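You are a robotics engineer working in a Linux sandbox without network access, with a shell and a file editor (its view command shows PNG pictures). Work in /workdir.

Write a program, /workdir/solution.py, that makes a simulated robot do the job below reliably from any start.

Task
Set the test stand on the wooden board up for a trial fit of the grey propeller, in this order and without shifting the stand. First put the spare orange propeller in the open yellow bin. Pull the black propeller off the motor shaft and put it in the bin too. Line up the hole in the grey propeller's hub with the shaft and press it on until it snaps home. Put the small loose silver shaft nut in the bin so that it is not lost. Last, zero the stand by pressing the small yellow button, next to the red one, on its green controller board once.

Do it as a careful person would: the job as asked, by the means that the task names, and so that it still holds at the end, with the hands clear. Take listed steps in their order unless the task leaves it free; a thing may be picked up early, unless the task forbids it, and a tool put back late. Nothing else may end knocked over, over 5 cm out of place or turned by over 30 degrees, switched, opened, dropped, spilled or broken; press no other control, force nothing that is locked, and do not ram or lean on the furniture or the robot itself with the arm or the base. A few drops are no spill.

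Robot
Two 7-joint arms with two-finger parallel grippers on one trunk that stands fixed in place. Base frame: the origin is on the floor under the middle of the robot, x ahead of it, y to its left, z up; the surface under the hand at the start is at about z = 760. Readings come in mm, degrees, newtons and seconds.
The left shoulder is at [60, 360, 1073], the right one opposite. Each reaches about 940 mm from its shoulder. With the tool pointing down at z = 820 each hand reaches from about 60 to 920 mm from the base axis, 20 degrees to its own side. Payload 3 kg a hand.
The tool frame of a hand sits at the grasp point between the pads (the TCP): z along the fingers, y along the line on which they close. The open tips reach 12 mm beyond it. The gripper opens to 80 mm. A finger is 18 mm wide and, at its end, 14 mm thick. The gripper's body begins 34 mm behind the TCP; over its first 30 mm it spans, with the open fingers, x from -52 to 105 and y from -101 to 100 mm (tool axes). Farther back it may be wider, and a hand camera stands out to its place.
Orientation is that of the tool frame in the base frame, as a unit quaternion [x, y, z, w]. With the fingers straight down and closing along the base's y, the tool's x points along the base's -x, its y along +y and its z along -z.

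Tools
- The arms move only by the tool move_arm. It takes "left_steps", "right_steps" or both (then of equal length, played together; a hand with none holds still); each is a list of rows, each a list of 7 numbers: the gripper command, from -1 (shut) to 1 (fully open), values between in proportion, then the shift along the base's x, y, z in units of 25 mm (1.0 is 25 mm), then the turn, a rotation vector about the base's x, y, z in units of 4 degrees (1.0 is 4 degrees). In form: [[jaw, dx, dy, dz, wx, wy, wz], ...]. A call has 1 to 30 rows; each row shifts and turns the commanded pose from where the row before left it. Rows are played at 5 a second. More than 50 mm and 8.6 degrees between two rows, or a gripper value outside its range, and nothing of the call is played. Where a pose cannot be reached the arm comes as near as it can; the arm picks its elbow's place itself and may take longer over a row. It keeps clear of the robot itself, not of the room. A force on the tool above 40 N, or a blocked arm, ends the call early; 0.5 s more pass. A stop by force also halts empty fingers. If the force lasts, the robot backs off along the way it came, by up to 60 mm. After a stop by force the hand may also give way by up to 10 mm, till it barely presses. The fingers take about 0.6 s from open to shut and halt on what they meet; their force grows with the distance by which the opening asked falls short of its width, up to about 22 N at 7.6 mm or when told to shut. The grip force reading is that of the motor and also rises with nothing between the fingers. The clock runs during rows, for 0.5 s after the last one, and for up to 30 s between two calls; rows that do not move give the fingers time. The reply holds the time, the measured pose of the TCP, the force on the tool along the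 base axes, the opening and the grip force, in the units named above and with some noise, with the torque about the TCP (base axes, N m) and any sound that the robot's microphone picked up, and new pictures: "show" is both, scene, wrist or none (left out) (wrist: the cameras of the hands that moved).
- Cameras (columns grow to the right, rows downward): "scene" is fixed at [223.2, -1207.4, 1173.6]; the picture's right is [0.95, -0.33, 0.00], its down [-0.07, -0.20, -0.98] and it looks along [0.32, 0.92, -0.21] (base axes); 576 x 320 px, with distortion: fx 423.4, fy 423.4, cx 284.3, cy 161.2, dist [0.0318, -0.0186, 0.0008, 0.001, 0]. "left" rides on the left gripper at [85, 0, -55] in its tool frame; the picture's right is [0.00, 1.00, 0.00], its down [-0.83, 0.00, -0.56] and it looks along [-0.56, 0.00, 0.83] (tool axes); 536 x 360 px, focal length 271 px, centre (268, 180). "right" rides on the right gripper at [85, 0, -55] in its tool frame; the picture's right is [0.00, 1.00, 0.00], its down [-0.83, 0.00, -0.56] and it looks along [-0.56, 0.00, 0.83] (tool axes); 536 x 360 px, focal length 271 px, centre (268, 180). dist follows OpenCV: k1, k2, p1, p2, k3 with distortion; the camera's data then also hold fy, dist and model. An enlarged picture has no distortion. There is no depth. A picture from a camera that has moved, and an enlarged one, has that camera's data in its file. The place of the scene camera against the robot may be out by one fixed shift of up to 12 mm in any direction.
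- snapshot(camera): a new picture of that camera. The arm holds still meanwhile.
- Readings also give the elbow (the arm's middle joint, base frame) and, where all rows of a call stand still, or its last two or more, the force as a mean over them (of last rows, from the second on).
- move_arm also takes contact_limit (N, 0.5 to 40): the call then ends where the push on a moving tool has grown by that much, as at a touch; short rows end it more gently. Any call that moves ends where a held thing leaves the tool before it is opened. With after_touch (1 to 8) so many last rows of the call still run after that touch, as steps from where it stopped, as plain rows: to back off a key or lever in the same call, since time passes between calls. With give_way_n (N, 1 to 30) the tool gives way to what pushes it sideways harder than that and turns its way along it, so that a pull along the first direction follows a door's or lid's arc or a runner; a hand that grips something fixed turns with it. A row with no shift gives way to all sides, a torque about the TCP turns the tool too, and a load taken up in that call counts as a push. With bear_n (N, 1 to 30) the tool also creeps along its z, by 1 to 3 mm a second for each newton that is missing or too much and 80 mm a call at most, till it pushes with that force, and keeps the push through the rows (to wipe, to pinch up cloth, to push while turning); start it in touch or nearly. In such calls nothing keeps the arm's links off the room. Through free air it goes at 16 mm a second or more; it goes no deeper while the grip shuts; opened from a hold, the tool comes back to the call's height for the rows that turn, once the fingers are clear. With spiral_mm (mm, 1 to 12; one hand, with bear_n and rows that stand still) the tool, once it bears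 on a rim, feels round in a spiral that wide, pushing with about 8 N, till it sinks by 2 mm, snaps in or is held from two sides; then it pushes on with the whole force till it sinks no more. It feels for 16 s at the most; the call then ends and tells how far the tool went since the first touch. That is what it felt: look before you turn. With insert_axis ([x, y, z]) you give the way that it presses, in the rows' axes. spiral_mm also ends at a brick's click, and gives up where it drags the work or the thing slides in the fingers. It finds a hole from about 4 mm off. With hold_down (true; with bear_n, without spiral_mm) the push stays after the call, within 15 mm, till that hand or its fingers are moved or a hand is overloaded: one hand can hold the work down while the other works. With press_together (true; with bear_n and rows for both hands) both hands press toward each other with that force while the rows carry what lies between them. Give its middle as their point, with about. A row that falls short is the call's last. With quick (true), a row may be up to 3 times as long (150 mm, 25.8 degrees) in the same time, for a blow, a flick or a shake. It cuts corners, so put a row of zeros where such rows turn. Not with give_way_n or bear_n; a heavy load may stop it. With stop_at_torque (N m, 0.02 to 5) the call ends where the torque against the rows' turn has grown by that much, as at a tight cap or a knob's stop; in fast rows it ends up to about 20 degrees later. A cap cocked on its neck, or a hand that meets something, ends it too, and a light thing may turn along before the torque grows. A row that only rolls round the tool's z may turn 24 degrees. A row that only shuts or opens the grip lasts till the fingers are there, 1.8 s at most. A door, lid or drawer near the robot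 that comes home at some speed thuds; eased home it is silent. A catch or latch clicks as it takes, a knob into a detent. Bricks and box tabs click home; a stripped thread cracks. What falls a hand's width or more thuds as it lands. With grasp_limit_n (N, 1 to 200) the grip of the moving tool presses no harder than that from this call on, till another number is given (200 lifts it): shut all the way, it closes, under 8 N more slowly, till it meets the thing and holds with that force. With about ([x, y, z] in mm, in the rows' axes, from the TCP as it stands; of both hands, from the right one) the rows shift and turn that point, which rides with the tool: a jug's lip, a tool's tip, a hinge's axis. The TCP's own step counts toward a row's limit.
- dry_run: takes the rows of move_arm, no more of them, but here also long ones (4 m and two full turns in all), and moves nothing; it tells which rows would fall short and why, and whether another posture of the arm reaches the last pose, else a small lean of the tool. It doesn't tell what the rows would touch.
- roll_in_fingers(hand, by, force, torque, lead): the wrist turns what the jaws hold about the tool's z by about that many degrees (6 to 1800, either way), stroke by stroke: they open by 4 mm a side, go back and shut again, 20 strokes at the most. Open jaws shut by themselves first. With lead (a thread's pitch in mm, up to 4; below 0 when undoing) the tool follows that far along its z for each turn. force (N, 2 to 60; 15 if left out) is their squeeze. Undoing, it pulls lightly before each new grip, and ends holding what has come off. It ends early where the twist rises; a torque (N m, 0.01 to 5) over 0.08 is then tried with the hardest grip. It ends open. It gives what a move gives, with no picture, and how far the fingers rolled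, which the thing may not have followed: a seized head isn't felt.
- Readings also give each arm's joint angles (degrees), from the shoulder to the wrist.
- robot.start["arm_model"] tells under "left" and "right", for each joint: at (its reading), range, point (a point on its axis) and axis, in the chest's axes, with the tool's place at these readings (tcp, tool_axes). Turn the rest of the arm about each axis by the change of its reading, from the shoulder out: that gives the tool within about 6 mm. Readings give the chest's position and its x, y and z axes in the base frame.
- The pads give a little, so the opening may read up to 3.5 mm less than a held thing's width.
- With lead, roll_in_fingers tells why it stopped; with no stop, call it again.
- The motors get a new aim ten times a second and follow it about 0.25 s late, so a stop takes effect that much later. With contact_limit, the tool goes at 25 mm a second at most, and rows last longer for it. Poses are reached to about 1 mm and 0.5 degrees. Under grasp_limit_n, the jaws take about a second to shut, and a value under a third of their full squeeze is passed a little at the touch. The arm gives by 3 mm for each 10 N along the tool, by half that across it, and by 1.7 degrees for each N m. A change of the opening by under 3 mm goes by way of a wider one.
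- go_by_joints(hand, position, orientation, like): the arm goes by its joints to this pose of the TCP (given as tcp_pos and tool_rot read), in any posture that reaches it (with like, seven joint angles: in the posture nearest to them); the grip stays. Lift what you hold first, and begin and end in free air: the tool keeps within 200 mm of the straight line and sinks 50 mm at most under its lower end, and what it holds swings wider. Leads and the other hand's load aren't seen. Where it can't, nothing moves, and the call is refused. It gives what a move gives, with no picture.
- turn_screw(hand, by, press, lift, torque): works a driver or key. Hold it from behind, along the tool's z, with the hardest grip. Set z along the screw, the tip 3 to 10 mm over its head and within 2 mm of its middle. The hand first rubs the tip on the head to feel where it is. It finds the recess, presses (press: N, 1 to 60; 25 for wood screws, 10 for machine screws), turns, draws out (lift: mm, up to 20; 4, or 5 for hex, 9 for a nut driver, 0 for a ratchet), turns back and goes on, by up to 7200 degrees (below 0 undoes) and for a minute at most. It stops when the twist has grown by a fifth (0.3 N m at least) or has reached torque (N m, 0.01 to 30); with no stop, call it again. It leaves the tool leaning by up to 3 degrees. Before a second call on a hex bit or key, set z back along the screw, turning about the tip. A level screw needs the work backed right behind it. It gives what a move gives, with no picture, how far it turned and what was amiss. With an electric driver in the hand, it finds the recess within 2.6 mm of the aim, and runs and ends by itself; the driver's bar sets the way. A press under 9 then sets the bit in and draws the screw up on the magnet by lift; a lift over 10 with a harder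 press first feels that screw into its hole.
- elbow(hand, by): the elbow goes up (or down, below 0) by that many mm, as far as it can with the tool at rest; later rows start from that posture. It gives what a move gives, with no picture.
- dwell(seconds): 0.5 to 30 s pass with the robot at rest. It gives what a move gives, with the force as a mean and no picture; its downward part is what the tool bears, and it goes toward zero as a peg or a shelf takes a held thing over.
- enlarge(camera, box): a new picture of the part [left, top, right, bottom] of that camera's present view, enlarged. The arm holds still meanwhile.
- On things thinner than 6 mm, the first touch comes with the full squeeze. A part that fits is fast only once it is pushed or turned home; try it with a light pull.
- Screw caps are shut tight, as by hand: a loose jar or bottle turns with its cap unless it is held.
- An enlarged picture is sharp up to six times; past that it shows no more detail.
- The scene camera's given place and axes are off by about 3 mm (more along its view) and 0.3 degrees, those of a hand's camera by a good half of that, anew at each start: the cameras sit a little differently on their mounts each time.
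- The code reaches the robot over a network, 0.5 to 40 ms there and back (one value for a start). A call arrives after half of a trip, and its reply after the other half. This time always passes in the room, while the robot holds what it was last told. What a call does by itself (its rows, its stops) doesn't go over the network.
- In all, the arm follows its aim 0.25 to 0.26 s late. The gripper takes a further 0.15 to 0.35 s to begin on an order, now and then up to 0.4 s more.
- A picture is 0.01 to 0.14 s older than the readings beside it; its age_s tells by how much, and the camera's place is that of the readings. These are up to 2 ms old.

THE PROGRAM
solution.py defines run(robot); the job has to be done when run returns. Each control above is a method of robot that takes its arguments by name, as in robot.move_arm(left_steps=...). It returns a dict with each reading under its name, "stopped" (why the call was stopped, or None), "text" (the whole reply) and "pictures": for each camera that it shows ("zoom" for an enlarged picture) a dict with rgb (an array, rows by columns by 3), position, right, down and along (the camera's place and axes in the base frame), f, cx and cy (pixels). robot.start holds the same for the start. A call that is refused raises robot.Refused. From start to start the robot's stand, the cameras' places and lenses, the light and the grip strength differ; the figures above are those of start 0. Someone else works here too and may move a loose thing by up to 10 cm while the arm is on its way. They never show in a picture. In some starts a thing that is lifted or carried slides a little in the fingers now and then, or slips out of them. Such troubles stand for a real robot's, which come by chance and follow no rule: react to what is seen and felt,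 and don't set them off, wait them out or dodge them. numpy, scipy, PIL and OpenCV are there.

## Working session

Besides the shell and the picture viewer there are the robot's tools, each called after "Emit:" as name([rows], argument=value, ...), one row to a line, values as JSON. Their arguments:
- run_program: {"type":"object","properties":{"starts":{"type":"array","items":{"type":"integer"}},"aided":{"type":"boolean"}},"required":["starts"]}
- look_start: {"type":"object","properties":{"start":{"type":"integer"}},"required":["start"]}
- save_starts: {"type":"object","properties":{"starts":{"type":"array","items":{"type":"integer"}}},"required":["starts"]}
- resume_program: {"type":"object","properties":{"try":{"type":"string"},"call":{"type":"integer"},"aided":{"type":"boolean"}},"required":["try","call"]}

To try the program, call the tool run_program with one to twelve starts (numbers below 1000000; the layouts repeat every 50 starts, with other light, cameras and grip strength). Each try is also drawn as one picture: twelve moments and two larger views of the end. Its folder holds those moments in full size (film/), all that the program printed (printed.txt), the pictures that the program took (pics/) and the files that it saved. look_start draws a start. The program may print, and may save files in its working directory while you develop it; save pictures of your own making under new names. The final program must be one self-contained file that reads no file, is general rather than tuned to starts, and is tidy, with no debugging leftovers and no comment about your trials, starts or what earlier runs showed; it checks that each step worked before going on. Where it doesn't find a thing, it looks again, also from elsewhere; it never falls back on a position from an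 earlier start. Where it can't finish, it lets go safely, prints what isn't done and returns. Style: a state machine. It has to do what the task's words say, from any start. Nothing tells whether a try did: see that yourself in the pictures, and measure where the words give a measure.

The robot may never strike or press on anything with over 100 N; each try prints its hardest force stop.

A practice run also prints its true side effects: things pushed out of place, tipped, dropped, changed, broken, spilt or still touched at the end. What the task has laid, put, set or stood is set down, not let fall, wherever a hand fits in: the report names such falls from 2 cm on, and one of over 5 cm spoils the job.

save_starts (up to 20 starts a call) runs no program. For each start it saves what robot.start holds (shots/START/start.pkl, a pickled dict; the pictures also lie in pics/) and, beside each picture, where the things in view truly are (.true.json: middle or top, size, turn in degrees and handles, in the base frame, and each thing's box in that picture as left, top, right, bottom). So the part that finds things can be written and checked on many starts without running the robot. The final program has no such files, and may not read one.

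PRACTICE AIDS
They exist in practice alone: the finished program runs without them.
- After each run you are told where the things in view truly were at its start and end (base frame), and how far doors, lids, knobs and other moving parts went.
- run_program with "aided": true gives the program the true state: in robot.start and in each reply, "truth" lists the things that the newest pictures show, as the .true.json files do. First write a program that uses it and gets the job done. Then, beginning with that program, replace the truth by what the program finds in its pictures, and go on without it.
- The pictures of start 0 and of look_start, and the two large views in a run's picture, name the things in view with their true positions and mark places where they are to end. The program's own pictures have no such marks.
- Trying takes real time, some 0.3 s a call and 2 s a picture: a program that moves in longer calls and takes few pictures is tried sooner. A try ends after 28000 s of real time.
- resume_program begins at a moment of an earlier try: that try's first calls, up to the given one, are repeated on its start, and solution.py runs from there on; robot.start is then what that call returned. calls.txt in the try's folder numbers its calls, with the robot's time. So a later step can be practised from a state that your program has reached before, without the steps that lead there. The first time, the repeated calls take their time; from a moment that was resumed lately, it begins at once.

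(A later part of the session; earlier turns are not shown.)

```bash
cd /workdir; wc -l dev/src/*; cat dev/src/d_job.py
```

```text
  398 dev/src/a_base.py
  302 dev/src/b_see.py
  178 dev/src/c_stand.py
  693 dev/src/d_job.py
   16 dev/src/dbg.py
 1587 total


# ---------------------------------------------------------------- the job

@dataclass(eq=False)
class Grip:
    """Where a held propeller's hub is in the tool frame, and how far the tool leans against the hub's axis."""
    hub: np.ndarray
    lean: float


def table_grip(angle):
    """The grip on a thing that lies on the table, for a tool that leans by angle."""
    return Grip(np.array([-8.4 * sin(angle), 0, 8 + 4 * abs(sin(angle))]), angle)


NUT = "shaft nut"
GRIP_LEAN = 35
SHAFT_GRIP = Grip(np.array([-3.4, 0.0, 5.2]), GRIP_LEAN)  # off the table the fingers can go deeper
ANY_LEAN = (0, 20, GRIP_LEAN, -20)
HUB_AXES = np.array([[cos(GRIP_LEAN), 0, sin(GRIP_LEAN)], [0, 1, 0], [sin(GRIP_LEAN), 0, -cos(GRIP_LEAN)]])
PINCH_INSET = 16
PINCH_HEIGHT = BIN_HEIGHT - 30  # as low as the hand goes over the bin's rim
SEATED = FLANGE + HUB_LENGTH / 2
STEPS = {"orange": "the orange propeller is not in the bin", "black": "the black propeller is not in the bin",
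         "grey": "the grey propeller is not on the shaft", "nut": "the shaft nut is not in the bin",
         "zero": "the stand is not zeroed"}


def box_gap(points, origin, axes, low, high):
    """The least distance from points to a box that is given in its own axes; 0 inside."""
    local = (points - origin) @ axes
    return float(magnitude(local - np.clip(local, low, high)).min())


class Job:
    """The state machine. Each state is a method that returns the name of the next state."""

    def __init__(self, robot):
        self.arms = Arm(robot, "left"), Arm(robot, "right")
        self.undone = list(STEPS)
        self.kind = ORANGE
        self.seen = {}
        self.visits = Counter()
        self.bin = self.first_bin = self.motor = self.board = self.blade = self.button = self.press_heading = None
        self.on_shaft = BLACK
        self.grip = SHAFT_GRIP
        self.in_doubt = False
        self.ruled_out = []

    def run(self):
        state = "survey"
        while state != "finish" and self.visits[state] < 8:
            self.visits[state] += 1
            note(">>>>", state)  #DBG
            try:
                state = getattr(self, state)()
            except (Trouble, self.arm.robot.Refused) as trouble:
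                print(f"{state}: {trouble}")
                note("TROUBLE", trouble)  #DBG
                if isinstance(trouble, Missing):
                    self.visits[state] += 2
                if isinstance(trouble, Slip):
                    self.seen[trouble.thing] = Sighting(trouble.place, X, 0)
                state = "recover"
        self.finish()

    def next_step(self):
        """The state in which the first step that is still open begins."""
        if not self.undone:
            return "finish"
        if self.bin is None or self.motor is None:
            return "survey"
        step = self.undone[0]
        self.kind = {"orange": ORANGE, "black": BLACK}.get(step, GREY)
        if step == "black" and self.on_shaft is BLACK:
            return "measure_shaft"
        if step == "grey" and self.on_shaft is GREY:
            return "check_fit"
        if step == "zero":
            return "find_button"
        last = self.seen.get(NUT if step == "nut" else self.kind.name)
        from_bin = self.bin_gap(at_height(last.place, TABLE)) if last else math.inf
        if step == "nut":
            return "check_nut" if from_bin == 0 else "fetch_nut"
        return "check_bin" if step != "grey" and from_bin < 80 else "fetch_propeller"

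    def step_done(self):
        self.undone.pop(0)
        self.visits.clear()
        return self.next_step()

    # ------------------------------------------------------------ choosing arms and poses

    def other(self, arm):
        return self.arms[arm is self.arms[0]]

    def nearest_first(self, point):
        return sorted(self.arms, key=lambda arm: length(point - arm.shoulder))

    def use(self, arm):
        self.other(arm).park()
        self.arm = arm
        return arm

    def bin_gap(self, points, inset=0):
        size = np.array([BIN_LENGTH / 2 - inset, BIN_WIDTH / 2 - inset, BIN_HEIGHT])
        return box_gap(points, self.bin.place, frame(UP, self.bin.along), -size, size) if self.bin else math.inf

    def in_bin(self, point):
        return self.bin_gap(point, 15) == 0

    def gap(self, points):
        """How far points stay from the bin and the stand."""
        gaps = [self.bin_gap(points)]
        if self.motor:
            gaps += [box_gap(points, self.motor.place, frame(UP, self.motor.along), *box) for box in STAND_BOXES]
        if self.motor and self.on_shaft:
            blade, width = (UP, 108) if self.blade is None else (self.blade, 15)
            box = (-5, -width, -108), (10, width, 108)
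            gaps += [box_gap(points, self.motor.place, frame(blade, self.motor.along), *box)]
        return min(gaps)

    def fits(self, arm, p, R, margin):
        """Whether a pose is easy for the arm and keeps its hand and forearm off the bin and the stand."""
        return (arm.comfortable(p, R) and self.gap(arm.wrist(p, R)) > 60 + 65 * length(R[:2, 2])
                and self.gap(p + HAND @ R.T) > margin)

    def choose(self, choices, margin, level):
        """The first choice of arm and pose that fits and can be reached by way of a level."""
        for arm, p, R, *rest in choices:
            if self.fits(arm, p, R, margin) and self.use(arm).reaches(arm.way(p, R, level)):
                return arm, p, R, *rest
        return None

    def lowest_level(self, arm, p, R):
        """How low the hand may set out on a straight line to a pose, with room for a bin that someone has moved."""
        for level in TABLE + np.arange(80, 201, 20):
            poses = arm.between((at_height(arm.p, level), arm.R), (p, R), 20)
            swept = np.vstack([place + HAND @ turned.T for place, turned in poses])
            if min(self.gap(swept), self.bin_gap(swept, -100)) > 12:
                break
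        return level

    def table_grips(self, place, along, arms, leans=(GRIP_LEAN,)):
        """Arms, poses and grips that put the fingertips round a thing on the table, the most natural first."""
        for arm, grip in itertools.product(arms, map(table_grip, leans)):
            for side in sorted((along, -along), key=lambda side: side @ (X - 0.7 * arm.side * Y)):
                R = lean(side, UP, grip.lean)
                yield arm, place - R @ grip.hub, R, grip

    def free_spots(self, along, span, nearest):
        """Places on the table beside the bin for a propeller that lies along a direction, the most open first."""
        shares, sizes = np.linspace(-0.5, 0.5, 9), {GREY.name: GREY.span, NUT: NUT_LENGTH}
        things = [thing.place + thing.along * share * sizes[name] for name, thing in self.seen.items()
                  if name in sizes and name not in (arm.load for arm in self.arms) for share in shares]
        spots = [self.first_bin - 15 * X - np.sign(self.first_bin[1]) * aside * Y for aside in range(200, 461, 20)]
        return sorted((spot for spot in spots if self.bin_gap(spot) > nearest), key=lambda spot: -min([75] + [
            length(at_height(spot + along * share * span - thing, 0)) for thing in things for share in shares]))

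    # ------------------------------------------------------------ looking

    def overhead(self, target, height, zoom=1, arms=None):
        """A picture from straight above the target, or from as near to that as an arm gets."""
        def stations():
            for slant, arm in itertools.product((0, 15, 30), arms or self.nearest_first(target)):
                outward = arm.outward(target)
                for side in (-X, turn(UP, 90 * arm.side) @ outward, turn(UP, 25 * arm.side) @ outward):
                    R = turn(np.cross(outward, UP), slant) @ lean(side, UP, CAMERA_TILT)
                    yield arm, arm.station(target, height, R), R

        choice = self.choose(stations(), 15, CLEAR_HEIGHT)
        if choice is None:
            return None
        arm, p, R = choice
        arm.travel(p, R)
        return arm.look(target, zoom)

    def table_views(self, hint):
        """Pictures of the table with the point that they look at: from above the hint, then from all over."""
        targets = [at_height(hint, TABLE)] if hint is not None else []
        targets += [np.array([x, y, TABLE]) for x in (580, 400, 760) for y in (-180, 180, -450, 450)]
        for target in targets:
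            view = self.overhead(target, 420)
            if view:
                yield view, target

    def locate_bin(self, rough):
        arm, height = (self.arm, 460) if self.arm.load else (self.nearest_first(rough.place)[0], 400)
        for _ in range(3):
            view = self.overhead(rough.place, height, arms=[arm])
            found = view and find_bin(view, rough.place, 260)
            note("bin", found)  #DBG
            if not found:
                break
            if found.score > 0.9 and length(found.place - rough.place) < 30:
                self.bin = found
                return view
            rough = found
        self.bin = None
        raise Trouble("the bin is not where it was seen")

    def locate_motor(self):
        """Looks ahead for the stand's green board and the motor beside it, then measures the motor from above."""
        for x, y in ((560, -170), (560, 170), (640, -350), (640, 350), (440, -60), (440, 60)):
            arm = self.use(self.arms[y < 0])
            arm.travel(np.array([x, y, TABLE + 346]), DOWNWARD)
            view = arm.look()
            for board in spot_boards(view):
                rough = min(length(board.place - a.shoulder) for a in self.arms) < 950 and spot_motor(view, board.place)
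                found = rough and self.measure_motor(rough)
                if found:
                    self.motor, self.board = found, board.place
                    return
        raise Missing("test stand")

    def measure_motor(self, rough):
        bell = rough.place - 27 * rough.along
        view = self.overhead(bell, 220, 2)
        if view is None:
            return None
        rough = fit_motor(view, bell, 20, bearing(rough.along) + np.arange(-12, 12.1, 2), 1)
        bell = rough.place - 27 * rough.along
        found = fit_motor(self.arm.look(bell, 3), bell, 5, bearing(rough.along) + np.arange(-3, 3.1, 0.5), 0.3)
        note("motor", found)  #DBG
        return found if found.score > 0.62 else None

    def locate_propeller(self, kind):
        """Where the propeller lies now, confirmed from close by."""
        def close_look(rough):
            view = self.overhead(at_height(rough.place, TABLE + 6), 250, arms=self.picking_arms(rough.place))
            found = view and find_propeller(view, kind, rough.place, 130)
            note("close look", found)  #DBG
            return found

        last = self.seen.get(kind.name)
        found = last and close_look(last)
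        if not found:
            for view, target in self.table_views(last and last.place):
                rough = find_propeller(view, kind, target, 260)
                found = rough and close_look(rough)
                if found:
                    break
            else:
                raise Missing(kind.name)
        self.seen[kind.name] = found
        return found

    def locate_nut(self):
        last = self.seen.get(NUT)
        for view, target in self.table_views(last and last.place):
            found = self.spot_nut(view, target, last.place if last else target)
            if found:
                return found
        raise Missing(NUT)

    def spot_nut(self, view, target, expected):
        """Enlarges specks in the view till one has the nut's outline; the farther off, the better it has to fit."""
        def distance(sighting):
            return length((sighting.place - expected)[:2])

        specks = [speck for speck in find_specks(view, target, 300)
                  if self.gap(np.linspace(speck.place, view.origin, 60)) > 5
                  and all(length(speck.place - place) > 12 for place in self.ruled_out)]
        best, least = None, 0.42
        for speck in sorted(specks, key=lambda speck: distance(speck) / 1000 - speck.score)[:8]:
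            found = fit_nut(self.arm.look(speck.place, 6), speck.place)
            note("speck", speck.place, "%.2f %.2f %.0f" % (speck.score, found.score, distance(found)))  #DBG
            if found.score - distance(found) / 2000 > least:
                best, least = found, found.score - distance(found) / 2000
            if least > 0.52:
                break
        return best

    # ------------------------------------------------------------ states

    def survey(self):
        for arm in sorted(self.arms, key=lambda arm: arm.p[1] * arm.side, reverse=True):
            arm.park()
        rough_bin = None
        for count, (view, target) in enumerate(self.table_views(None)):
            for kind in (ORANGE, GREY):
                found = find_propeller(view, kind, target, 260)
                if found and (kind.name not in self.seen or found.score > self.seen[kind.name].score):
                    self.seen[kind.name] = found
            found = NUT not in self.seen and self.spot_nut(view, target, target)
            if found:
                self.seen[NUT] = found
            found = find_bin(view, target, 350)
            if found and (rough_bin is None or found.score > rough_bin.score):
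                rough_bin = found
            if count and rough_bin:
                break
        else:
            raise Missing("bin")
        note(self.seen)  #DBG
        self.locate_bin(rough_bin)
        if self.first_bin is None:
            self.first_bin = self.bin.place
        if self.motor is None:
            self.locate_motor()
        return self.next_step()

    def fetch_propeller(self):
        kind = self.kind
        found = self.locate_propeller(kind)
        if self.in_bin(found.place):
            if kind is GREY:
                raise Trouble("the grey propeller lies in the bin")
            return self.step_done()
        choice = self.choose(self.table_grips(found.place, found.along, self.picking_arms(found.place)), 3, TABLE + 190)
        if choice is None:
            return "move_aside"
        arm, p, R, grip = choice
        arm.jaw = 32 / 40 - 1
        arm.travel(at_height(p, TABLE + 60), R, TABLE + 190)
        near = find_propeller(arm.look(), kind, found.place, 10)
        note("near", near)  #DBG
        confirmed = near and abs(near.along @ found.along) > cos(5)
        self.in_doubt = not confirmed and not self.in_doubt
        if self.in_doubt:
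            return "fetch_propeller"
        found = near if confirmed else found
        R = lean(found.along * np.sign(found.along @ R[:, 0]), UP, grip.lean)
        hub = at_height(found.place, TABLE + HUB_LENGTH / 2)
< truncated lines 334-387 >
...where it should be")
        arm.settle(at_height(p, arm.p[2] + 1))

    def hand_over(self):
        """Passes the propeller to the other hand, which takes a blade's tip so that it can hang down into the bin."""
        giver, taker, span = self.arm, self.other(self.arm), self.kind.span
        swing = turn(UP, 48 * giver.side)
        along, normal, across = swing @ -X, swing @ unit([0, giver.side, 1]), swing @ unit([0, giver.side, -1])
        giving = lean(along, normal, GRIP_LEAN)
        droop = math.degrees(math.asin((PINCH_HEIGHT - 9) / (span - PINCH_INSET))) + 2
        taking = lean(along, -across, -droop)
        for spot in self.free_spots(along, span, 220):
            hub = spot + 100 * UP
            hold = hub - giving @ self.grip.hub
            pinch = hub + along * (span / 2 - PINCH_INSET) - 5 * taking[:, 2]
            approach = taker.way(pinch - 70 * across, taking, CLEAR_HEIGHT) + [(pinch - 30 * across, taking)]
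            if giver.comfortable(hold, giving) and giver.reaches(giver.way(hold, giving, TABLE + 150)):
                break
        else:
            raise Trouble("there is no place for the hands to meet")
        giver.travel(hold, giving, TABLE + 150)
        giver.settle(hold)
        taker.jaw = 36 / 40 - 1
        taker.follow(approach)
        giver.play([giver.row()])
        inhand(self, self.kind.name, "giving")  #DBG
        taker.settle(pinch, step=10)
        if not taker.grip(self.kind.name, 0.6, 16):
            raise Trouble("the second hand missed the blade")
        giver.jaws(32)
        self.grip = Grip(taking.T @ (hub - pinch), -droop)
        giver.go(giver.aim[0] + 50 * normal, step=15)
        self.use(taker)
        inhand(self, self.kind.name, "taken")  #DBG
        return "lay_in_bin"

    def lay_in_bin(self):
        arm, span = self.arm, self.kind.span
        along = turn(UP, 200 if arm.side > 0 else 24) @ self.bin.along
        stretch = math.sqrt((span - PINCH_INSET) ** 2 - (PINCH_HEIGHT - 9) ** 2)
        p = self.bin.place - along * (stretch / 2 - 6) + PINCH_HEIGHT * UP
        arm.travel(p + 155 * UP, lean(-along, UP, 0))
        if not self.sink_into_bin([p + 55 * UP, p], 8) or arm.p[2] > p[2] + 6:
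            return "refind_bin"
        inhand(self, self.kind.name, "down")  #DBG
        self.seen[self.kind.name] = Sighting(arm.p, along, 0)
        arm.jaws(14)
        return "check_bin"

    def sink_into_bin(self, stages, force):
        """Goes down till the last stage or a touch; before each stage it looks whether the bin still stands there."""
        for p in stages:
            if self.visits["refind_bin"] < 2 and bin_has_moved(self.arm.look(), self.bin):
                return False
            if not self.arm.go(p, step=5, contact_limit=force):
                break
        return True

    def refind_bin(self):
        arm = self.arm
        arm.go(at_height(arm.p, CLEAR_HEIGHT), step=10)
        self.locate_bin(self.bin)
        return "put_nut" if arm.load == NUT else "lay_in_bin"

    def check_bin(self):
        view = self.locate_bin(self.bin)
        return self.step_done() if propeller_in_bin(view, self.kind, self.bin) else "fetch_propeller"

    def shaft_arm(self):
        """The arm on the side that the shaft points to."""
        return self.arms[int(self.motor.along[1] < 0)]

    def shaft_pose(self, ahead, aside=(0, 0)):
        """The hand's pose with the hub that it holds ahead of its seat, and aside along and across the blades."""
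        axis = self.motor.along
        R = lean(-self.blade, axis, self.grip.lean)
        hub = self.motor.place + (SEATED + ahead) * axis + aside[0] * self.blade + aside[1] * R[:, 1]
        return hub - R @ self.grip.hub, R

    def measure_shaft(self):
        """Looks down the shaft for its end and for the way the black propeller's blades stand."""
        arm, axis = self.use(self.shaft_arm()), self.motor.along
        if self.blade is None:
            level = np.cross(UP, axis)
            self.blade = unit(UP + level * np.sign(level @ X))
        self.grip, arm.jaw = SHAFT_GRIP, 32 / 40 - 1
        arm.travel(*self.shaft_pose(85, (34, 0)))
        view = arm.look(self.motor.place, 3)
        if BLACK.name in self.seen and not blades_on_shaft(view, self.motor.place, axis, self.blade):
            self.on_shaft = None
            return self.next_step()
        hub = find_shaft_tip(view, self.motor.place, axis)
        blade = None if hub is None else find_blades(arm.look(), hub, axis)
        if blade is None:
            self.motor = None
            raise Trouble("the black propeller was not seen on the shaft")
        note("shaft", hub - self.motor.place, blade)  #DBG
        self.motor.place, self.blade = hub, blade * np.sign(blade @ self.blade)
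        return "pull_propeller"

    def pull_propeller(self):
        arm, axis = self.arm, self.motor.along
        arm.go(*self.shaft_pose(35))
        hub = find_shaft_tip(arm.look(self.motor.place, 3), self.motor.place, axis)
        if hub is not None:
            note("shaft", hub - self.motor.place)  #DBG
            self.motor.place = (self.motor.place + hub) / 2
        arm.go(*self.shaft_pose(14), step=10)
        if not arm.settle(*self.shaft_pose(0), step=4, contact_limit=4):
            raise Trouble("the fingers met something on their way to the hub")
        if not arm.grip(BLACK.name, 11, 15.5):
            raise Trouble("the fingers missed the black propeller's hub")
        arm.go(arm.p + 30 * axis, step=3)
        self.on_shaft = None
        inhand(self, BLACK.name, "pulled")  #DBG
        arm.go(arm.aim[0] + 40 * axis + 30 * UP)
        return "hand_over"

    def fit_propeller(self):
        arm, axis = self.arm, self.motor.along
        arm.travel(*self.shaft_pose(70, (38, 25)), TABLE + 170)
        hub = find_flange(arm.look(self.motor.place, 3), self.motor.place, axis)
        note("flange", hub if hub is None else hub - self.motor.place)  #DBG
        if hub is None:
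            raise Trouble("the bare shaft was not seen")
        self.motor.place = hub
        for spiral in (1.8, 1.8, 2.3, 2.8):
            arm.go(*self.shaft_pose(30), step=10)
            self.measure_held_hub()
            arm.settle(*self.shaft_pose(17.5), step=6, within=0.7)
            arm.play([arm.row()] * 5, bear_n=3, spiral_mm=spiral, insert_axis=[float(v) for v in -axis])
            note("inserted", (arm.p - self.shaft_pose(0)[0]) @ axis)  #DBG
            if "snap" in arm.heard:
                break
        else:
            raise Trouble("the grey propeller did not snap home")
        self.on_shaft = GREY
        arm.jaws(32)
        arm.go(arm.p + 35 * axis, step=8)
        return "check_fit"

    def measure_held_hub(self):
        """Corrects the hub's place and tilt in the hand by a close look at it."""
        arm = self.arm
        view = arm.look(arm.p + arm.R @ self.grip.hub, 4)
        shift, tilt, clarity = fit_hub(view, arm.p + arm.R @ self.grip.hub, HUB_AXES @ arm.R.T)
        self.grip = Grip(self.grip.hub + shift @ HUB_AXES, GRIP_LEAN + tilt)
        note("held hub", shift, tilt, clarity)  #DBG
        inhand(self, GREY.name, "before fit")  #DBG
        if clarity < 0.3 or abs(tilt) > 9 or self.grip.hub[0] < -8.5 or self.grip.hub[2] > 13.5:
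            raise Trouble("the grey propeller has slid too far in the fingers")

    def check_fit(self):
        arm = self.use(self.shaft_arm())
        arm.travel(*self.shaft_pose(70, (34, 0)), CLEAR_HEIGHT if arm.parked else TABLE)
        if blades_on_shaft(arm.look(self.motor.place, 3), self.motor.place, self.motor.along, self.blade):
            return self.step_done()
        self.on_shaft = None
        raise Trouble("the grey propeller did not stay on the shaft")

    def fetch_nut(self):
        found = self.locate_nut()
        arms = self.nearest_first(self.bin.place)
        grips = (self.table_grips(found.place, turn(UP, skew) @ found.along, [arm], ANY_LEAN)
                 for arm in arms for skew in (0, 30, -30, 60, -60, 90))
        choice = self.choose(itertools.chain(*grips), 3, CLEAR_HEIGHT)
        if choice is None:
            raise Trouble("no hand gets at the shaft nut")
        arm, p, R, self.grip = choice
        arm.jaw = 30 / 40 - 1
        arm.travel(at_height(p, TABLE + 45), R)
        near = fit_nut(arm.look(found.place, 2), found.place)
        note("near", near, self.grip)  #DBG
        if near.score < 0.36:
            self.ruled_out.append(found.place)
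            return "fetch_nut"
        self.reach_down(p + (near.place - found.place) / 2 - 2 * UP, R)
        if not (arm.grip(NUT, 5, 15, force=8) and arm.grip(NUT, 5, 15)):  # gently first, for it is a cone
            raise Trouble("the fingers missed the shaft nut")
        inhand(self, "spinner nut", "picked")  #DBG
        arm.go(arm.aim[0] + 50 * UP, step=20)
        return "put_nut" if arm is arms[0] else "recover"

    def put_nut(self):
        """Leans the hand so that its body fits between the bin's walls, and sets the nut down beside the propellers."""
        arm = self.arm
        side = np.cross(UP, self.bin.along) * arm.side
        p = self.bin.place + 50 * side + 27 * UP
        above = p + 190 * UP, lean(side, UP, GRIP_LEAN)
        note("level", self.lowest_level(arm, *above))  #DBG
        arm.travel(*above, self.lowest_level(arm, *above))
        if not self.sink_into_bin([p], 4) or arm.p[2] > p[2] + 20:
            return "refind_bin"
        inhand(self, "spinner nut", "down")  #DBG
        self.seen[NUT] = Sighting(arm.p + 10 * side, X, 0)
        arm.jaws(20)
        arm.go(arm.p + 150 * UP, step=15)
        return "check_nut"

    def check_nut(self):
        """The nut has to show where it was let go; if it has rolled on, the table round the bin must be bare."""
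        place = at_height(self.seen[NUT].place, TABLE)
        view = self.locate_bin(self.bin)
        shows = fit_nut(self.arm.look(place, 6), place).score > 0.3
        note("nut in bin", shows, fit_nut(self.arm.look(place, 6), place))  #DBG
        return self.step_done() if shows or not self.spot_nut(view, place, place) else "fetch_nut"

    def press_pose(self, target, toward):
        """The pose that puts a spot near one corner of the shut fingertips on target, with that corner lowest."""
        for slant in range(23, 29):
            R = frame(heading(toward) * sin(slant) - UP * cos(slant), heading(toward + 68 * self.arm.side))
            p = target - R @ [-5.5, -11 * np.sign(R[:, 1] @ heading(toward)), 12]
            if self.arm.stretch(p - 4 * UP, R) < FULL_STRETCH - 5:
                break
        return p, R

    def find_button(self):
        """Finds the yellow cap beside the red one and fixes its place from three sides."""
        arm = self.use(self.nearest_first(self.board)[0])
        arm.jaw = -1
        middle, outward = at_height(self.board, TABLE + 25), arm.outward(self.board)
        p, R = self.press_pose(middle, bearing(outward) - 8 * arm.side)
        arm.travel(p + 170 * UP - 30 * outward + 30 * at_height(R[:, 0], 0), R, TABLE + 260)
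        view = arm.look(middle, 2)
        caps = find_buttons(view, middle, 60)
        if caps is None:
            self.motor = None
            raise Trouble("the yellow button was not found")
        yellow, red = caps
        rays = [view.ray_to(yellow)]
        self.press_heading = bearing(red - yellow) + 41 * arm.side
        p, R = self.press_pose(yellow, self.press_heading)
        for shift in (105 * UP - 90 * outward + 30 * at_height(R[:, 0], 0), 28 * UP):
            arm.follow([(at_height(p + shift, p[2] + 105), R), (p + shift, R)])
            view = arm.look(yellow, 4)
            caps = find_buttons(view, yellow, 25)
            if caps is None:
                raise Trouble("the yellow button went out of sight")
            rays.append(view.ray_to(caps[0]))
        middle, miss = meet(rays)
        self.button = view.onto(view.pixel(caps[0]), middle) + 0.8 * UP
        note("button", self.button, middle, miss)  #DBG
        if miss > 1.5 or length(self.button - yellow) > 10:
            raise Trouble("the looks at the yellow button disagree")
        return "press_button"

    def press_button(self):
        """Dips the fingertip a little deeper each time, so that the button clicks once and is let go at once."""
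        arm, dip = self.arm, 6
        p, R = self.press_pose(self.button, self.press_heading)
        arm.settle(p + (dip + 3) * UP, R, step=8, within=0.7)
        for _ in range(24):
            stopped = not arm.play([arm.row(-(dip + 0.6) * UP), arm.row(dip * UP)])
            if "click" in arm.heard:
                note("click at", arm.p - p - dip * UP)  #DBG
                self.step_done()
            if not self.undone or stopped or arm.p[2] < p[2] + dip - 7:
                break
        arm.follow([(arm.p + 30 * UP, arm.R), (arm.p + 200 * UP - 60 * arm.outward(arm.p), arm.R)])
        if self.undone:
            raise Trouble("the yellow button did not click")
        return "finish"

    def recover(self):
        """Draws both hands back and lays down whatever they still hold."""
        for arm in sorted(self.arms, key=lambda arm: arm.load is not None):
            self.withdraw(arm)
        for arm in self.arms:
            if arm.load:
                self.lay_down(self.use(arm))
        return self.next_step()

    def withdraw(self, arm):
        if arm.parked:
            return
        if not arm.load:
            arm.jaws(max(arm.width, 24))
        if self.motor and length(arm.p - self.motor.place) < 60:
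            arm.nudge(45 * self.motor.along, 6)
        elif not self.in_bin(arm.p):
            arm.nudge(-25 * arm.R[:, 2], 6)
        if not arm.load:
            arm.park()

    def lay_down(self, arm):
        """Puts what a hand holds on a free spot of the table."""
        name, turned = arm.load, [lean(side, UP, self.grip.lean) for side in (-X, X)]
        choice = self.choose(((arm, spot - R @ self.grip.hub, R, spot)
                              for spot in self.free_spots(X, GREY.span, 150) for R in turned), 10, CLEAR_HEIGHT)
        if choice is None:
            arm.park()
            raise Trouble(f"there is no place for the {name}")
        _, p, R, spot = choice
        arm.travel(at_height(p, CLEAR_HEIGHT - 50), R)
        arm.go(p - 5 * UP, step=5, contact_limit=3)
        inhand(self, name, "laid")  #DBG
        self.seen[name] = Sighting(spot, X, 0)
        arm.jaws(32)
        arm.go(arm.p + 60 * UP, step=15)

    def finish(self):
        for _ in range(3):
            try:
                self.recover()
                for arm in self.arms:
                    arm.park()
                break
            except (Trouble, self.arm.robot.Refused) as trouble:
                print(f"finish: {trouble}")
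        print("Not done: " + "; ".join(STEPS[step] for step in self.undone) if self.undone else "All steps are done.")


def run(robot):
    Job(robot).run()
```

```bash
cd /workdir; cat dev/src/a_base.py
```

```text
"""Sets the motor test stand up for a trial fit of the grey propeller.

The state machine (class Job) goes through these states, and to recover whenever a check fails:

    survey
    orange propeller:  fetch_propeller, hand_over, lay_in_bin, check_bin
    black propeller:   measure_shaft, pull_propeller, hand_over, lay_in_bin, check_bin
    grey propeller:    fetch_propeller, fit_propeller, check_fit
    shaft nut:         fetch_nut, put_nut, check_nut
    zero button:       find_button, press_button
    finish

Lengths are in mm, angles in degrees, positions in the robot's base frame.
"""
import itertools
import math
from collections import Counter
from dataclasses import dataclass
from functools import cached_property

import cv2
import numpy as np
from scipy.spatial.transform import Rotation

X, Y, UP = np.eye(3)
DOWNWARD = np.diag([-1.0, 1.0, -1.0])
TABLE = 760.0

# The robot's own measures (tool frame).
CAMERA_PLACE = np.array([85.0, 0.0, -55.0])
CAMERA_TILT = 34.2
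CAMERA_AXES = Rotation.from_euler("zy", [90, -CAMERA_TILT], degrees=True).as_matrix()  # right, down, along
PAD_THICKNESS = 7.3
FULL_GRIP = 200
PAD_CORNER = np.array([0.0, 33.5, 81.5])  # between the pads' rear corners, in camera axes
SHOULDER = np.array([60.0, 360.0, 1073.0])
WRIST_LENGTH, WRIST_OFFSET, FULL_STRETCH = 207.0, 88.0, 719.0
PARKING = np.array([460.0, 540.0, 1080.0])
AT_REST = [0, -23, 0, 141, 0, 62, 0]
CLEAR_HEIGHT = TABLE + 250
HAND_BOXES = [((-22, 22), (-101, 101), (-100, -34)), ((-52, -22), (-30, 30), (-81, -44)),
              ((22, 107), (-45, 45), (-82, -48)), ((-50, 50), (-50, 50), (-220, -100)), ((-9, 9), (-30, 30), (-34, 12))]
HAND = np.array([point for box in HAND_BOXES for point in itertools.product(*(np.linspace(*span, 9) for span in box))])


class Trouble(Exception):
    """A step did not work out; the state machine decides what follows."""


class Missing(Trouble):
    """A thing was not found, wherever the robot looked."""

    def __init__(self, thing):
        super().__init__(f"the {thing} was not found")


class Slip(Trouble):
    """A hand has lost what it held."""

    def __init__(self, thing, place):
        super().__init__(f"the {thing} slipped out of the fingers")
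        self.thing, self.place = thing, place


# ---------------------------------------------------------------- geometry

def unit(v):
    return np.asarray(v, float) / np.linalg.norm(v)


def length(v):
    return float(np.linalg.norm(v))


def cos(angle):
    return math.cos(math.radians(angle))


def sin(angle):
    return math.sin(math.radians(angle))


def heading(angle):
    return np.array([cos(angle), sin(angle), 0.0])


def bearing(v):
    return math.degrees(math.atan2(v[1], v[0]))


def wrap(angle):
    return (angle + 180) % 360 - 180


def at_height(point, z):
    return np.array([point[0], point[1], z], float)


def turn(axis, angle):
    return Rotation.from_rotvec(unit(axis) * math.radians(angle)).as_matrix()


def frame(z, x):
    z = unit(z)
    x = unit(x - z * (x @ z))
    return np.column_stack([x, np.cross(z, x), z])


def lean(side, normal, angle):
    """Tool frame that points against normal, tipped by angle toward side, where its camera is."""
    return frame(side * sin(angle) - normal * cos(angle), side)


def meet(rays):
    """The point nearest to all rays, and its greatest distance from one of them."""
    across = [np.eye(3) - np.outer(d, d) for _, d in rays]
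    point = np.linalg.lstsq(sum(across), sum(m @ o for m, (o, _) in zip(across, rays)), rcond=None)[0]
    return point, max(length(m @ (point - o)) for m, (o, _) in zip(across, rays))


# ---------------------------------------------------------------- pictures

class View:
    """A hand camera's picture with the camera's place, corrected for its mount."""

    def __init__(self, picture, shift):
        self.rgb = np.ascontiguousarray(picture["rgb"])
        self.origin = np.asarray(picture["position"], float) + shift
        self.axes = np.array([picture["right"], picture["down"], picture["along"]], float)
        self.f = picture["f"]
        self.centre = np.array([picture["cx"], picture["cy"]]) - 0.5
        self.clear = np.ones(self.rgb.shape[:2], np.uint8)

    def pixel(self, points):
        local = (np.asarray(points, float) - self.origin) @ self.axes.T
        return self.centre + self.f * local[..., :2] / np.maximum(local[..., 2:], 1e-3)

    def ray(self, pixel):
        return self.origin, unit(np.append((np.asarray(pixel) - self.centre) / self.f, 1) @ self.axes)

    def ray_to(self, point):
        return self.origin, unit(point - self.origin)

    def onto(self, pixel, point, normal=UP):
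        """Where a pixel's ray meets the plane through point."""
        origin, way = self.ray(pixel)
        return origin + way * ((point - origin) @ normal) / (way @ normal)

    def hide(self, points):
        outline = cv2.convexHull(np.clip(self.pixel(points), -2e4, 2e4).astype(np.int32))
        cv2.fillConvexPoly(self.clear, outline, 0)


class Plan:
    """A view redrawn to scale on a plane: columns along ex, rows along ey."""

    def __init__(self, view, middle, reach, step, ex=X, ey=Y):
        self.middle, self.step, self.ex, self.ey = np.asarray(middle, float), step, ex, ey
        self.half = int(round(reach / step))
        ticks = np.arange(-self.half, self.half + 1) * step
        self.x, self.y = np.meshgrid(ticks, ticks)
        grid = view.pixel(self.middle + self.x[..., None] * ex + self.y[..., None] * ey).astype(np.float32)
        source = view.rgb.astype(np.float32)
        crowding = step * view.f / length(self.middle - view.origin)
        if crowding > 1.3:
            source = cv2.GaussianBlur(source, (0, 0), crowding / 2.5)
        self.rgb = cv2.remap(source, grid, None, cv2.INTER_LINEAR, borderMode=cv2.BORDER_REPLICATE)
        self.seen = cv2.remap(view.clear, grid, None, cv2.INTER_NEAREST) > 0

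    def point(self, column, row):
        return self.middle + self.step * ((column - self.half) * self.ex + (row - self.half) * self.ey)


def pad_corner(rgb, side):
    """Pixel where a wide-open finger's dark pad forms a corner with the light finger, and its contrast."""
    grey = np.log(rgb.astype(np.float32).mean(axis=2) + 8)[:, ::-side]
    crop = cv2.resize(grey[242:346, 88:156], None, fx=4, fy=4, interpolation=cv2.INTER_CUBIC)
    v, u = (np.mgrid[0:240, 0:96] + 0.5) / 4 - np.array([33, 4])[:, None, None]
    inward = u - np.where(v < 0, -0.47 * v, 0.53 * v)
    edge = (-inward * np.exp(-inward ** 2 / 4) * (np.abs(v) > 1.5)).astype(np.float32)
    _, contrast, _, (x, y) = cv2.minMaxLoc(cv2.matchTemplate(crop, edge, cv2.TM_CCORR) / np.abs(edge).sum())
    column = 92 + x / 4
    return np.array([column if side < 0 else rgb.shape[1] - column, 275 + y / 4]), contrast


def mount_error(picture, opening):
    """How far a hand camera sits from its stated place, in its own axes, judged by the open fingers."""
    (left, left_contrast), (right, right_contrast) = (pad_corner(picture["rgb"], side) for side in (-1, 1))
    if min(left_contrast, right_contrast) < 0.12 or abs(left[1] - right[1]) > 5:
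        return None
    depth = (opening + 2 * PAD_THICKNESS) * picture["f"] / (right[0] - left[0])
    seen = np.append(((left + right) / 2 - [picture["cx"], picture["cy"]]) / picture["f"], 1) * depth
    return PAD_CORNER - seen if length(PAD_CORNER - seen) < 8 else None


# ---------------------------------------------------------------- arms

class Arm:
    """One arm: straight moves, reach checks and its camera."""

    def __init__(self, robot, name):
        self.robot, self.name = robot, name
        self.side = 1 if name == "left" else -1
        self.shoulder = SHOULDER * [1, self.side, 1]
        self.jaw = 1.0
        self.heard = self.stop = ""
        self.load, self.least_width, self.parked = None, 0, False
        self.bias = self.mount = np.zeros(3)
        self.read(robot.start)
        picture = robot.start["pictures"][name]
        self.bias = np.asarray(picture["position"]) - self.R @ CAMERA_PLACE - self.p
        self.read(robot.start)
        self.aim = (self.p, self.R)
        self.take(robot.start, name)

    def read(self, reply):
        self.p = np.array(reply[self.name + "_tcp_pos"], float) + self.bias
        self.R = Rotation.from_quat(reply[self.name + "_tool_rot"]).as_matrix()
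        self.width = reply[self.name + "_gripper_width"]
        self.force = np.array(reply[self.name + "_contact_force"], float)

    def outward(self, point):
        return unit(at_height(point - self.shoulder, 0))

    def attitude(self, p, R):
        """An orientation as tilt and yaw, the yaw counted within the wrist's range."""
        axis = np.cross(-UP, R[:, 2])
        tilt = axis / max(length(axis), 1e-9) * math.acos(np.clip(-R[2, 2], -1, 1))
        yaw = bearing((Rotation.from_rotvec(tilt).as_matrix().T @ R @ DOWNWARD)[:, 0])
        middle = bearing(p - self.shoulder) - 45 * self.side
        return np.append(np.degrees(tilt), middle + wrap(yaw - middle))

    def between(self, start, end, step):
        """Poses at even steps from start to end, both included."""
        first, last = self.attitude(*start), self.attitude(*end)
        count = 1 + max(1, math.ceil(max(length(end[0] - start[0]) / step, length(last - first) / 6.4)))
        return [(p, Rotation.from_rotvec(angles[:3], degrees=True).as_matrix() @ turn(UP, angles[3]) @ DOWNWARD)
                for p, angles in zip(np.linspace(start[0], end[0], count), np.linspace(first, last, count))]

    def rows(self, start, end, step):
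        poses = self.between(start, end, step)
        return [self.row(after[0] - before[0], Rotation.from_matrix(after[1] @ before[1].T).as_rotvec(degrees=True))
                for before, after in zip(poses, poses[1:])]

    def row(self, shift=(0, 0, 0), twist=(0, 0, 0)):
        return [float(v) for v in (self.jaw, *np.divide(shift, 25), *np.divide(twist, 4))]

    def play(self, rows, **options):
        """Plays rows; tells whether all of them ran as asked. Raises Slip when the hand loses its load."""
        self.heard = ""
        for first in range(0, len(rows), 30):
            reply = self.robot.move_arm(**{self.name + "_steps": rows[first:first + 30]}, **options)
            self.read(reply)
            self.aim = (self.p, self.R)
            self.heard += "".join(line for line in reply["text"].splitlines() if line.startswith("heard"))
            self.stop = reply["stopped"] or ("out of reach" if "out of reach" in reply["text"] else "")
            log(self, reply, len(rows), options)  #DBG
            if self.load and ("left the tool" in self.stop or self.width < self.least_width):
                thing, self.load = self.load, None
                raise Slip(thing, self.p)
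            if self.stop:
                return False
        return True

    def follow(self, poses, step=40, **options):
        """Goes through the poses on straight lines. Only a move that feels for contact may end early."""
        rows = [self.rows(start, end, step) for start, end in zip([self.aim] + poses, poses)]
        self.parked = False
        if self.play(sum(rows, []) + [self.row()], **options):
            if length(self.p - poses[-1][0]) < 2.5:
                self.aim = poses[-1]
            return True
        if "left the tool" in self.stop:
            nearest = min(range(len(poses)), key=lambda i: length(poses[i][0] - self.p))
            return self.follow(poses[nearest:], step, **options)
        if "contact_limit" not in options or "reach" in self.stop:
            raise Trouble(f"the {self.name} arm was stopped ({self.stop[:60]})")
        return False

    def go(self, p, R=None, step=40, **options):
        return self.follow([(np.asarray(p, float), self.aim[1] if R is None else R)], step, **options)

    def nudge(self, shift, step):
        """Shifts the hand as far as it gets."""
        self.play(self.rows(self.aim, (self.aim[0] + shift, self.aim[1]), step))

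    def way(self, p, R, level):
        """Poses that lead up to a level, across and down."""
        start, turned = self.aim
        return [(at_height(start, max(start[2], level)), turned), (at_height(p, max(p[2], level)), R), (p, R)]

    def travel(self, p, R, level=CLEAR_HEIGHT):
        self.follow(self.way(p, R, level))

    def park(self):
        """Goes up and then by the joints to the side, which also unwinds the arm."""
        if self.parked:
            return
        place = PARKING * [1, self.side, 1]
        self.nudge(max(place[2] - self.aim[0][2], 0) * UP, 40)
        if self.p[2] < CLEAR_HEIGHT - 50:
            raise Trouble(f"the {self.name} hand cannot rise")
        try:
            self.read(self.robot.go_by_joints(hand=self.name, position=place.tolist(), orientation=[0, 1, 0, 0],
                                              like=AT_REST))
            self.aim = (self.p, self.R)
        except self.robot.Refused:
            note("joint move refused")  #DBG
            self.travel(place, DOWNWARD)
        note("parked", self.name, self.p)  #DBG
        if length(self.p - place) > 30:
            raise Trouble(f"the {self.name} arm did not get out of the way")
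        self.parked = True

    def settle(self, p, R=None, step=40, within=0.9, **options):
        """Moves, then takes out what the arm missed, a part at a time."""
        R = self.aim[1] if R is None else R
        for _ in range(6):
            if not self.go(p, R, step, **options):
                return False
            if length(self.p - p) < within:
                break
            self.aim = (self.aim[0] + 0.4 * (self.p - self.aim[0]), self.aim[1])
        return True

    def jaws(self, opening, force=FULL_GRIP):
        aim = self.aim
        self.jaw, self.load = min(opening / 40 - 1, 1), None
        if self.play([self.row()] * 4, grasp_limit_n=force):
            self.aim = aim

    def grip(self, name, least, most, force=FULL_GRIP):
        """Shuts the fingers; tells whether they hold something of that width."""
        self.jaws(0, force)
        if least < self.width < most:
            self.load, self.least_width = name, least - 2
        return self.load is not None

    def wrist(self, p, R):
        """About where the wrist is in a pose."""
        joint = p - R[:, 2] * WRIST_LENGTH
        return joint + WRIST_OFFSET * frame(R[:, 2], self.shoulder - joint)[:, 0]

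    def stretch(self, p, R):
        return length(self.wrist(p, R) - self.shoulder)

    def comfortable(self, p, R):
        """Whether the wrist stays inside the arm's reach and its own range of turn."""
        yaw = self.attitude(p, R)[3] - bearing(p - self.shoulder) + 45 * self.side
        return self.stretch(p, R) < FULL_STRETCH - 8 and abs(yaw) < 150

    def reaches(self, poses):
        rows = sum((self.rows(start, end, 40) for start, end in zip([self.aim] + poses, poses)), [])
        return "fall short" not in self.robot.dry_run(**{self.name + "_steps": merged(rows)})["text"]

    def station(self, target, distance, R):
        """Where the TCP has to be for the camera to look at target from that far."""
        return target - R @ (distance * CAMERA_AXES[:, 2] + CAMERA_PLACE)

    def take(self, reply, key):
        picture = reply["pictures"][key]
        self.p = np.asarray(picture["position"], float) - self.R @ CAMERA_PLACE
        if key == self.name and self.width > 79 and not self.mount.any():
            error = mount_error(picture, self.width)
            if error is not None:
                self.mount = CAMERA_AXES @ error
        view = View(picture, self.R @ self.mount)
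        for side in (-1, 1):
            gap = self.width / 2 - 1.5
            for near, far, outer in ((13, -9, 15), (-9, -45, 30)):
                corners = [[x, side * (gap + y), z] for x in (-10, 10) for y, z in
                           ((0, near), (15, near), (0, far), (outer, far))]
                view.hide(self.p + np.array(corners) @ self.R.T)
        return view

    def look(self, target=None, zoom=1):
        if zoom == 1:
            return self.take(self.robot.snapshot(camera=self.name), self.name)
        whole = self.robot.start["pictures"][self.name]
        size = np.array(whole["rgb"].shape[1::-1])
        local = CAMERA_AXES.T @ (self.R.T @ (target - self.p) - CAMERA_PLACE - self.mount)
        middle = [whole["cx"], whole["cy"]] + whole["f"] * local[:2] / local[2]
        corner = np.clip(middle - size / zoom / 2, 0, size - size / zoom)
        box = [int(v) for v in (*corner, *(corner + size / zoom))]
        return self.take(self.robot.enlarge(camera=self.name, box=box), "zoom")


def merged(rows):
    """The same way in at most 30 longer rows."""
    fused = []
    for group in np.array_split(np.array(rows), min(30, len(rows))):
        twist = Rotation.identity()
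        for row in group:
            twist = Rotation.from_rotvec(row[4:] * 4, degrees=True) * twist
        fused.append([float(v) for v in (group[0, 0], *group[:, 1:4].sum(axis=0), *twist.as_rotvec(degrees=True) / 4)])
    return fused
```

```bash
cd /workdir; sed -n 325,395p dev/src/d_job.py; cat dev/src/dbg.py; cat dev/sub.py; cat dev/lg.sh; ls dev; ls runs | tail -30
```

```text
        R = lean(found.along * np.sign(found.along @ R[:, 0]), UP, grip.lean)
        hub = at_height(found.place, TABLE + HUB_LENGTH / 2)
        self.reach_down(hub - R @ grip.hub, R)
        if not arm.grip(kind.name, 11.5, 15.5):
            if arm.width < 5:
                raise Trouble(f"the fingers missed the {kind.name}")
            return "topple_propeller"
        self.grip = Grip(arm.R.T @ (hub - arm.p) * [1, 0, 1], grip.lean)
        inhand(self, kind.name, "picked")  #DBG
        arm.go(arm.aim[0] + 50 * UP, step=20)
        if kind is GREY:
            return "fit_propeller" if arm is self.shaft_arm() else "recover"
        return "hand_over"

    def picking_arms(self, place):
        return (self.shaft_arm(), self.other(self.shaft_arm())) if self.kind is GREY else self.nearest_first(place)

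    def move_aside(self):
        """Takes a hemmed-in propeller by any grip that fits, also by a blade or askew, to lay it down in the open."""
        found = self.seen[self.kind.name]

        def grips():
            for skew, ahead in itertools.product((0, 30, -30, 60, -60), (0, 50, -50, 75, -75)):
                spot, line = found.place + ahead * found.along, turn(UP, skew) @ found.along
                turned = spot + np.outer(np.linspace(-0.5, 0.5, 9) * self.kind.span - ahead, line)
                if skew == 0 or self.gap(turned) > 0:
                    yield from self.table_grips(spot, line, self.picking_arms(spot), ANY_LEAN)

        choice = self.choose(grips(), 3, CLEAR_HEIGHT)
        if choice is None:
            raise Trouble(f"no hand gets at the {self.kind.name}")
        arm, p, R, self.grip = choice
        note("aside", p - found.place, self.grip, R[:, 1] @ found.along)  #DBG
        arm.jaw = (32 + 55 * abs(R[:, 1] @ found.along)) / 40 - 1
        arm.travel(at_height(p, TABLE + 60), R)
        self.reach_down(p - 2 * UP, R)
        if not arm.grip(self.kind.name, 0.6, 24):
            raise Trouble(f"the fingers missed the {self.kind.name}")
        arm.go(arm.aim[0] + 50 * UP, step=15)
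        return "recover"

    def topple_propeller(self):
        """Pushes a propeller that stands on edge between the fingers over, away from bin and stand."""
        arm = self.arm
        arm.jaws(20)
        p, R = arm.p + 9 * UP, arm.R
        shift = max((18 * R[:, 1], -18 * R[:, 1]), key=lambda shift: self.gap(p + 3 * shift))
        arm.follow([(p, R), (p + shift, R), (p + shift + 30 * UP, R)], step=6)
        return "fetch_propeller"

    def reach_down(self, p, R):
        """Lowers the open fingers till they feel the table, and lifts them just clear of it."""
        arm = self.arm
        arm.settle(p + 9 * UP, R, step=15)
        if arm.go(p - 8 * UP, step=1.5, contact_limit=3) or arm.p[2] > p[2] + 4:
            raise Trouble("the fingers did not meet the table where it should be")
        arm.settle(at_height(p, arm.p[2] + 1))

    def hand_over(self):
        """Passes the propeller to the other hand, which takes a blade's tip so that it can hang down into the bin."""
        giver, taker, span = self.arm, self.other(self.arm), self.kind.span
        swing = turn(UP, 48 * giver.side)
        along, normal, across = swing @ -X, swing @ unit([0, giver.side, 1]), swing @ unit([0, giver.side, -1])
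        giving = lean(along, normal, GRIP_LEAN)
        droop = math.degrees(math.asin((PINCH_HEIGHT - 9) / (span - PINCH_INSET))) + 2
        taking = lean(along, -across, -droop)
        for spot in self.free_spots(along, span, 220):
            hub = spot + 100 * UP
            hold = hub - giving @ self.grip.hub
            pinch = hub + along * (span / 2 - PINCH_INSET) - 5 * taking[:, 2]
            approach = taker.way(pinch - 70 * across, taking, CLEAR_HEIGHT) + [(pinch - 30 * across, taking)]
import pickle, builtins
np.set_printoptions(precision=1,suppress=True,linewidth=220)
_log=open('log.txt','w')
def note(*a): builtins.print(*a,file=_log,flush=True)
def log(arm,r,n,opt):
    note('%.0f'%r['t'],arm.name,n,arm.p,'F',arm.force,'w',arm.width,'J',np.round(r[arm.name+'_joint angles']).astype(int),arm.heard,arm.stop[:90],opt or '')
def truth(r,name):
    for t in r.get('truth',[]):
        if t['name']==name: return t
def keep(name,view):
    pickle.dump(view.__dict__,open(name+'.pkl','wb')); cv2.imwrite(name+'.png',view.rgb[:,:,::-1]); return view
def inhand(job,name,tag):
    A=job.arm
    if 'truth' not in A.robot.start: return
    t=truth(A.robot.snapshot(camera=A.name),name)
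    note('   TRUE',name,tag,t and (A.R.T@(np.array(t['centre'])-A.p),t['centre'],t['yaw'],t['tilt'],t['foot_top_z']),'believed',job.grip.hub)
def sub(f,a,b):
    f='/workdir/dev/src/'+f
    s=open(f).read(); assert s.count(a)==1,(f,s.count(a),a); open(f,'w').write(s.replace(a,b))
def between(f,a,z,b):
    "replace from a up to (not including) z"
    f='/workdir/dev/src/'+f
    s=open(f).read(); assert s.count(a)==1,(f,s.count(a),a); i=s.index(a); j=s.index(z,i+len(a)); open(f,'w').write(s[:i]+b+s[j:])
# lg.sh run [from] : notes only
grep -v '^[0-9]' /workdir/runs/$1/log.txt | sed 's/Sighting//g; s/array//g; s/place=//g; s/along=//g; s/np.float32//g; s/score=//g; s/\(0\.[0-9][0-9]\)[0-9]*/\1/g; s/, face=.up.//g; s/  */ /g' | cut -c1-${2:-170}
b1.py
b2.py
binopt.py
build.sh
camerr.py
camerr2.py
cover.py
ds.py
e1.py
e10.py
e11.py
e12.py
e13.py
e14.py
e15.py
e16.py
e17.py
e18.py
e2.py
e3.py
e4.py
e5.py
e6.py
e7.py
e8.py
e9.py
fk.py
geo.py
hubs.py
ik.py
lg.sh
lib0.py
lib1.py
m.png
m1.png
m2.png
mont.py
n1.py
n2.py
n3.py
nd.py
newprop.py
nutfit.py
o1.txt
o2.txt
src
src_ctx4
src_ctx5
src_ctx7
sub.py
t1.py
t10.py
t11.py
t12.py
t2.py
t3.py
t4.pkl
t4.py
t5.py
t6.py
t7.py
t8.py
t9.py
t_bell.py
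t_carry.py
t_drop.py
t_ins.py
t_near.py
t_nut.py
t_press.py
t_press2.py
tab.py
v1.py
v2.py
v3.py
v4.py
v5.py
v6.py
v7.py
v8.py
v9.py
048_start36
048_start39
049_start101
049_start102
049_start103
049_start104
049_start105
049_start106
049_start44
049_start45
049_start46
049_start47
049_start48
049_start49
050_start33
050_start37
050_start41
050_start48
051_start107
051_start108
051_start109
051_start110
051_start111
051_start112
051_start113
051_start114
051_start115
051_start116
051_start117
051_start118
```

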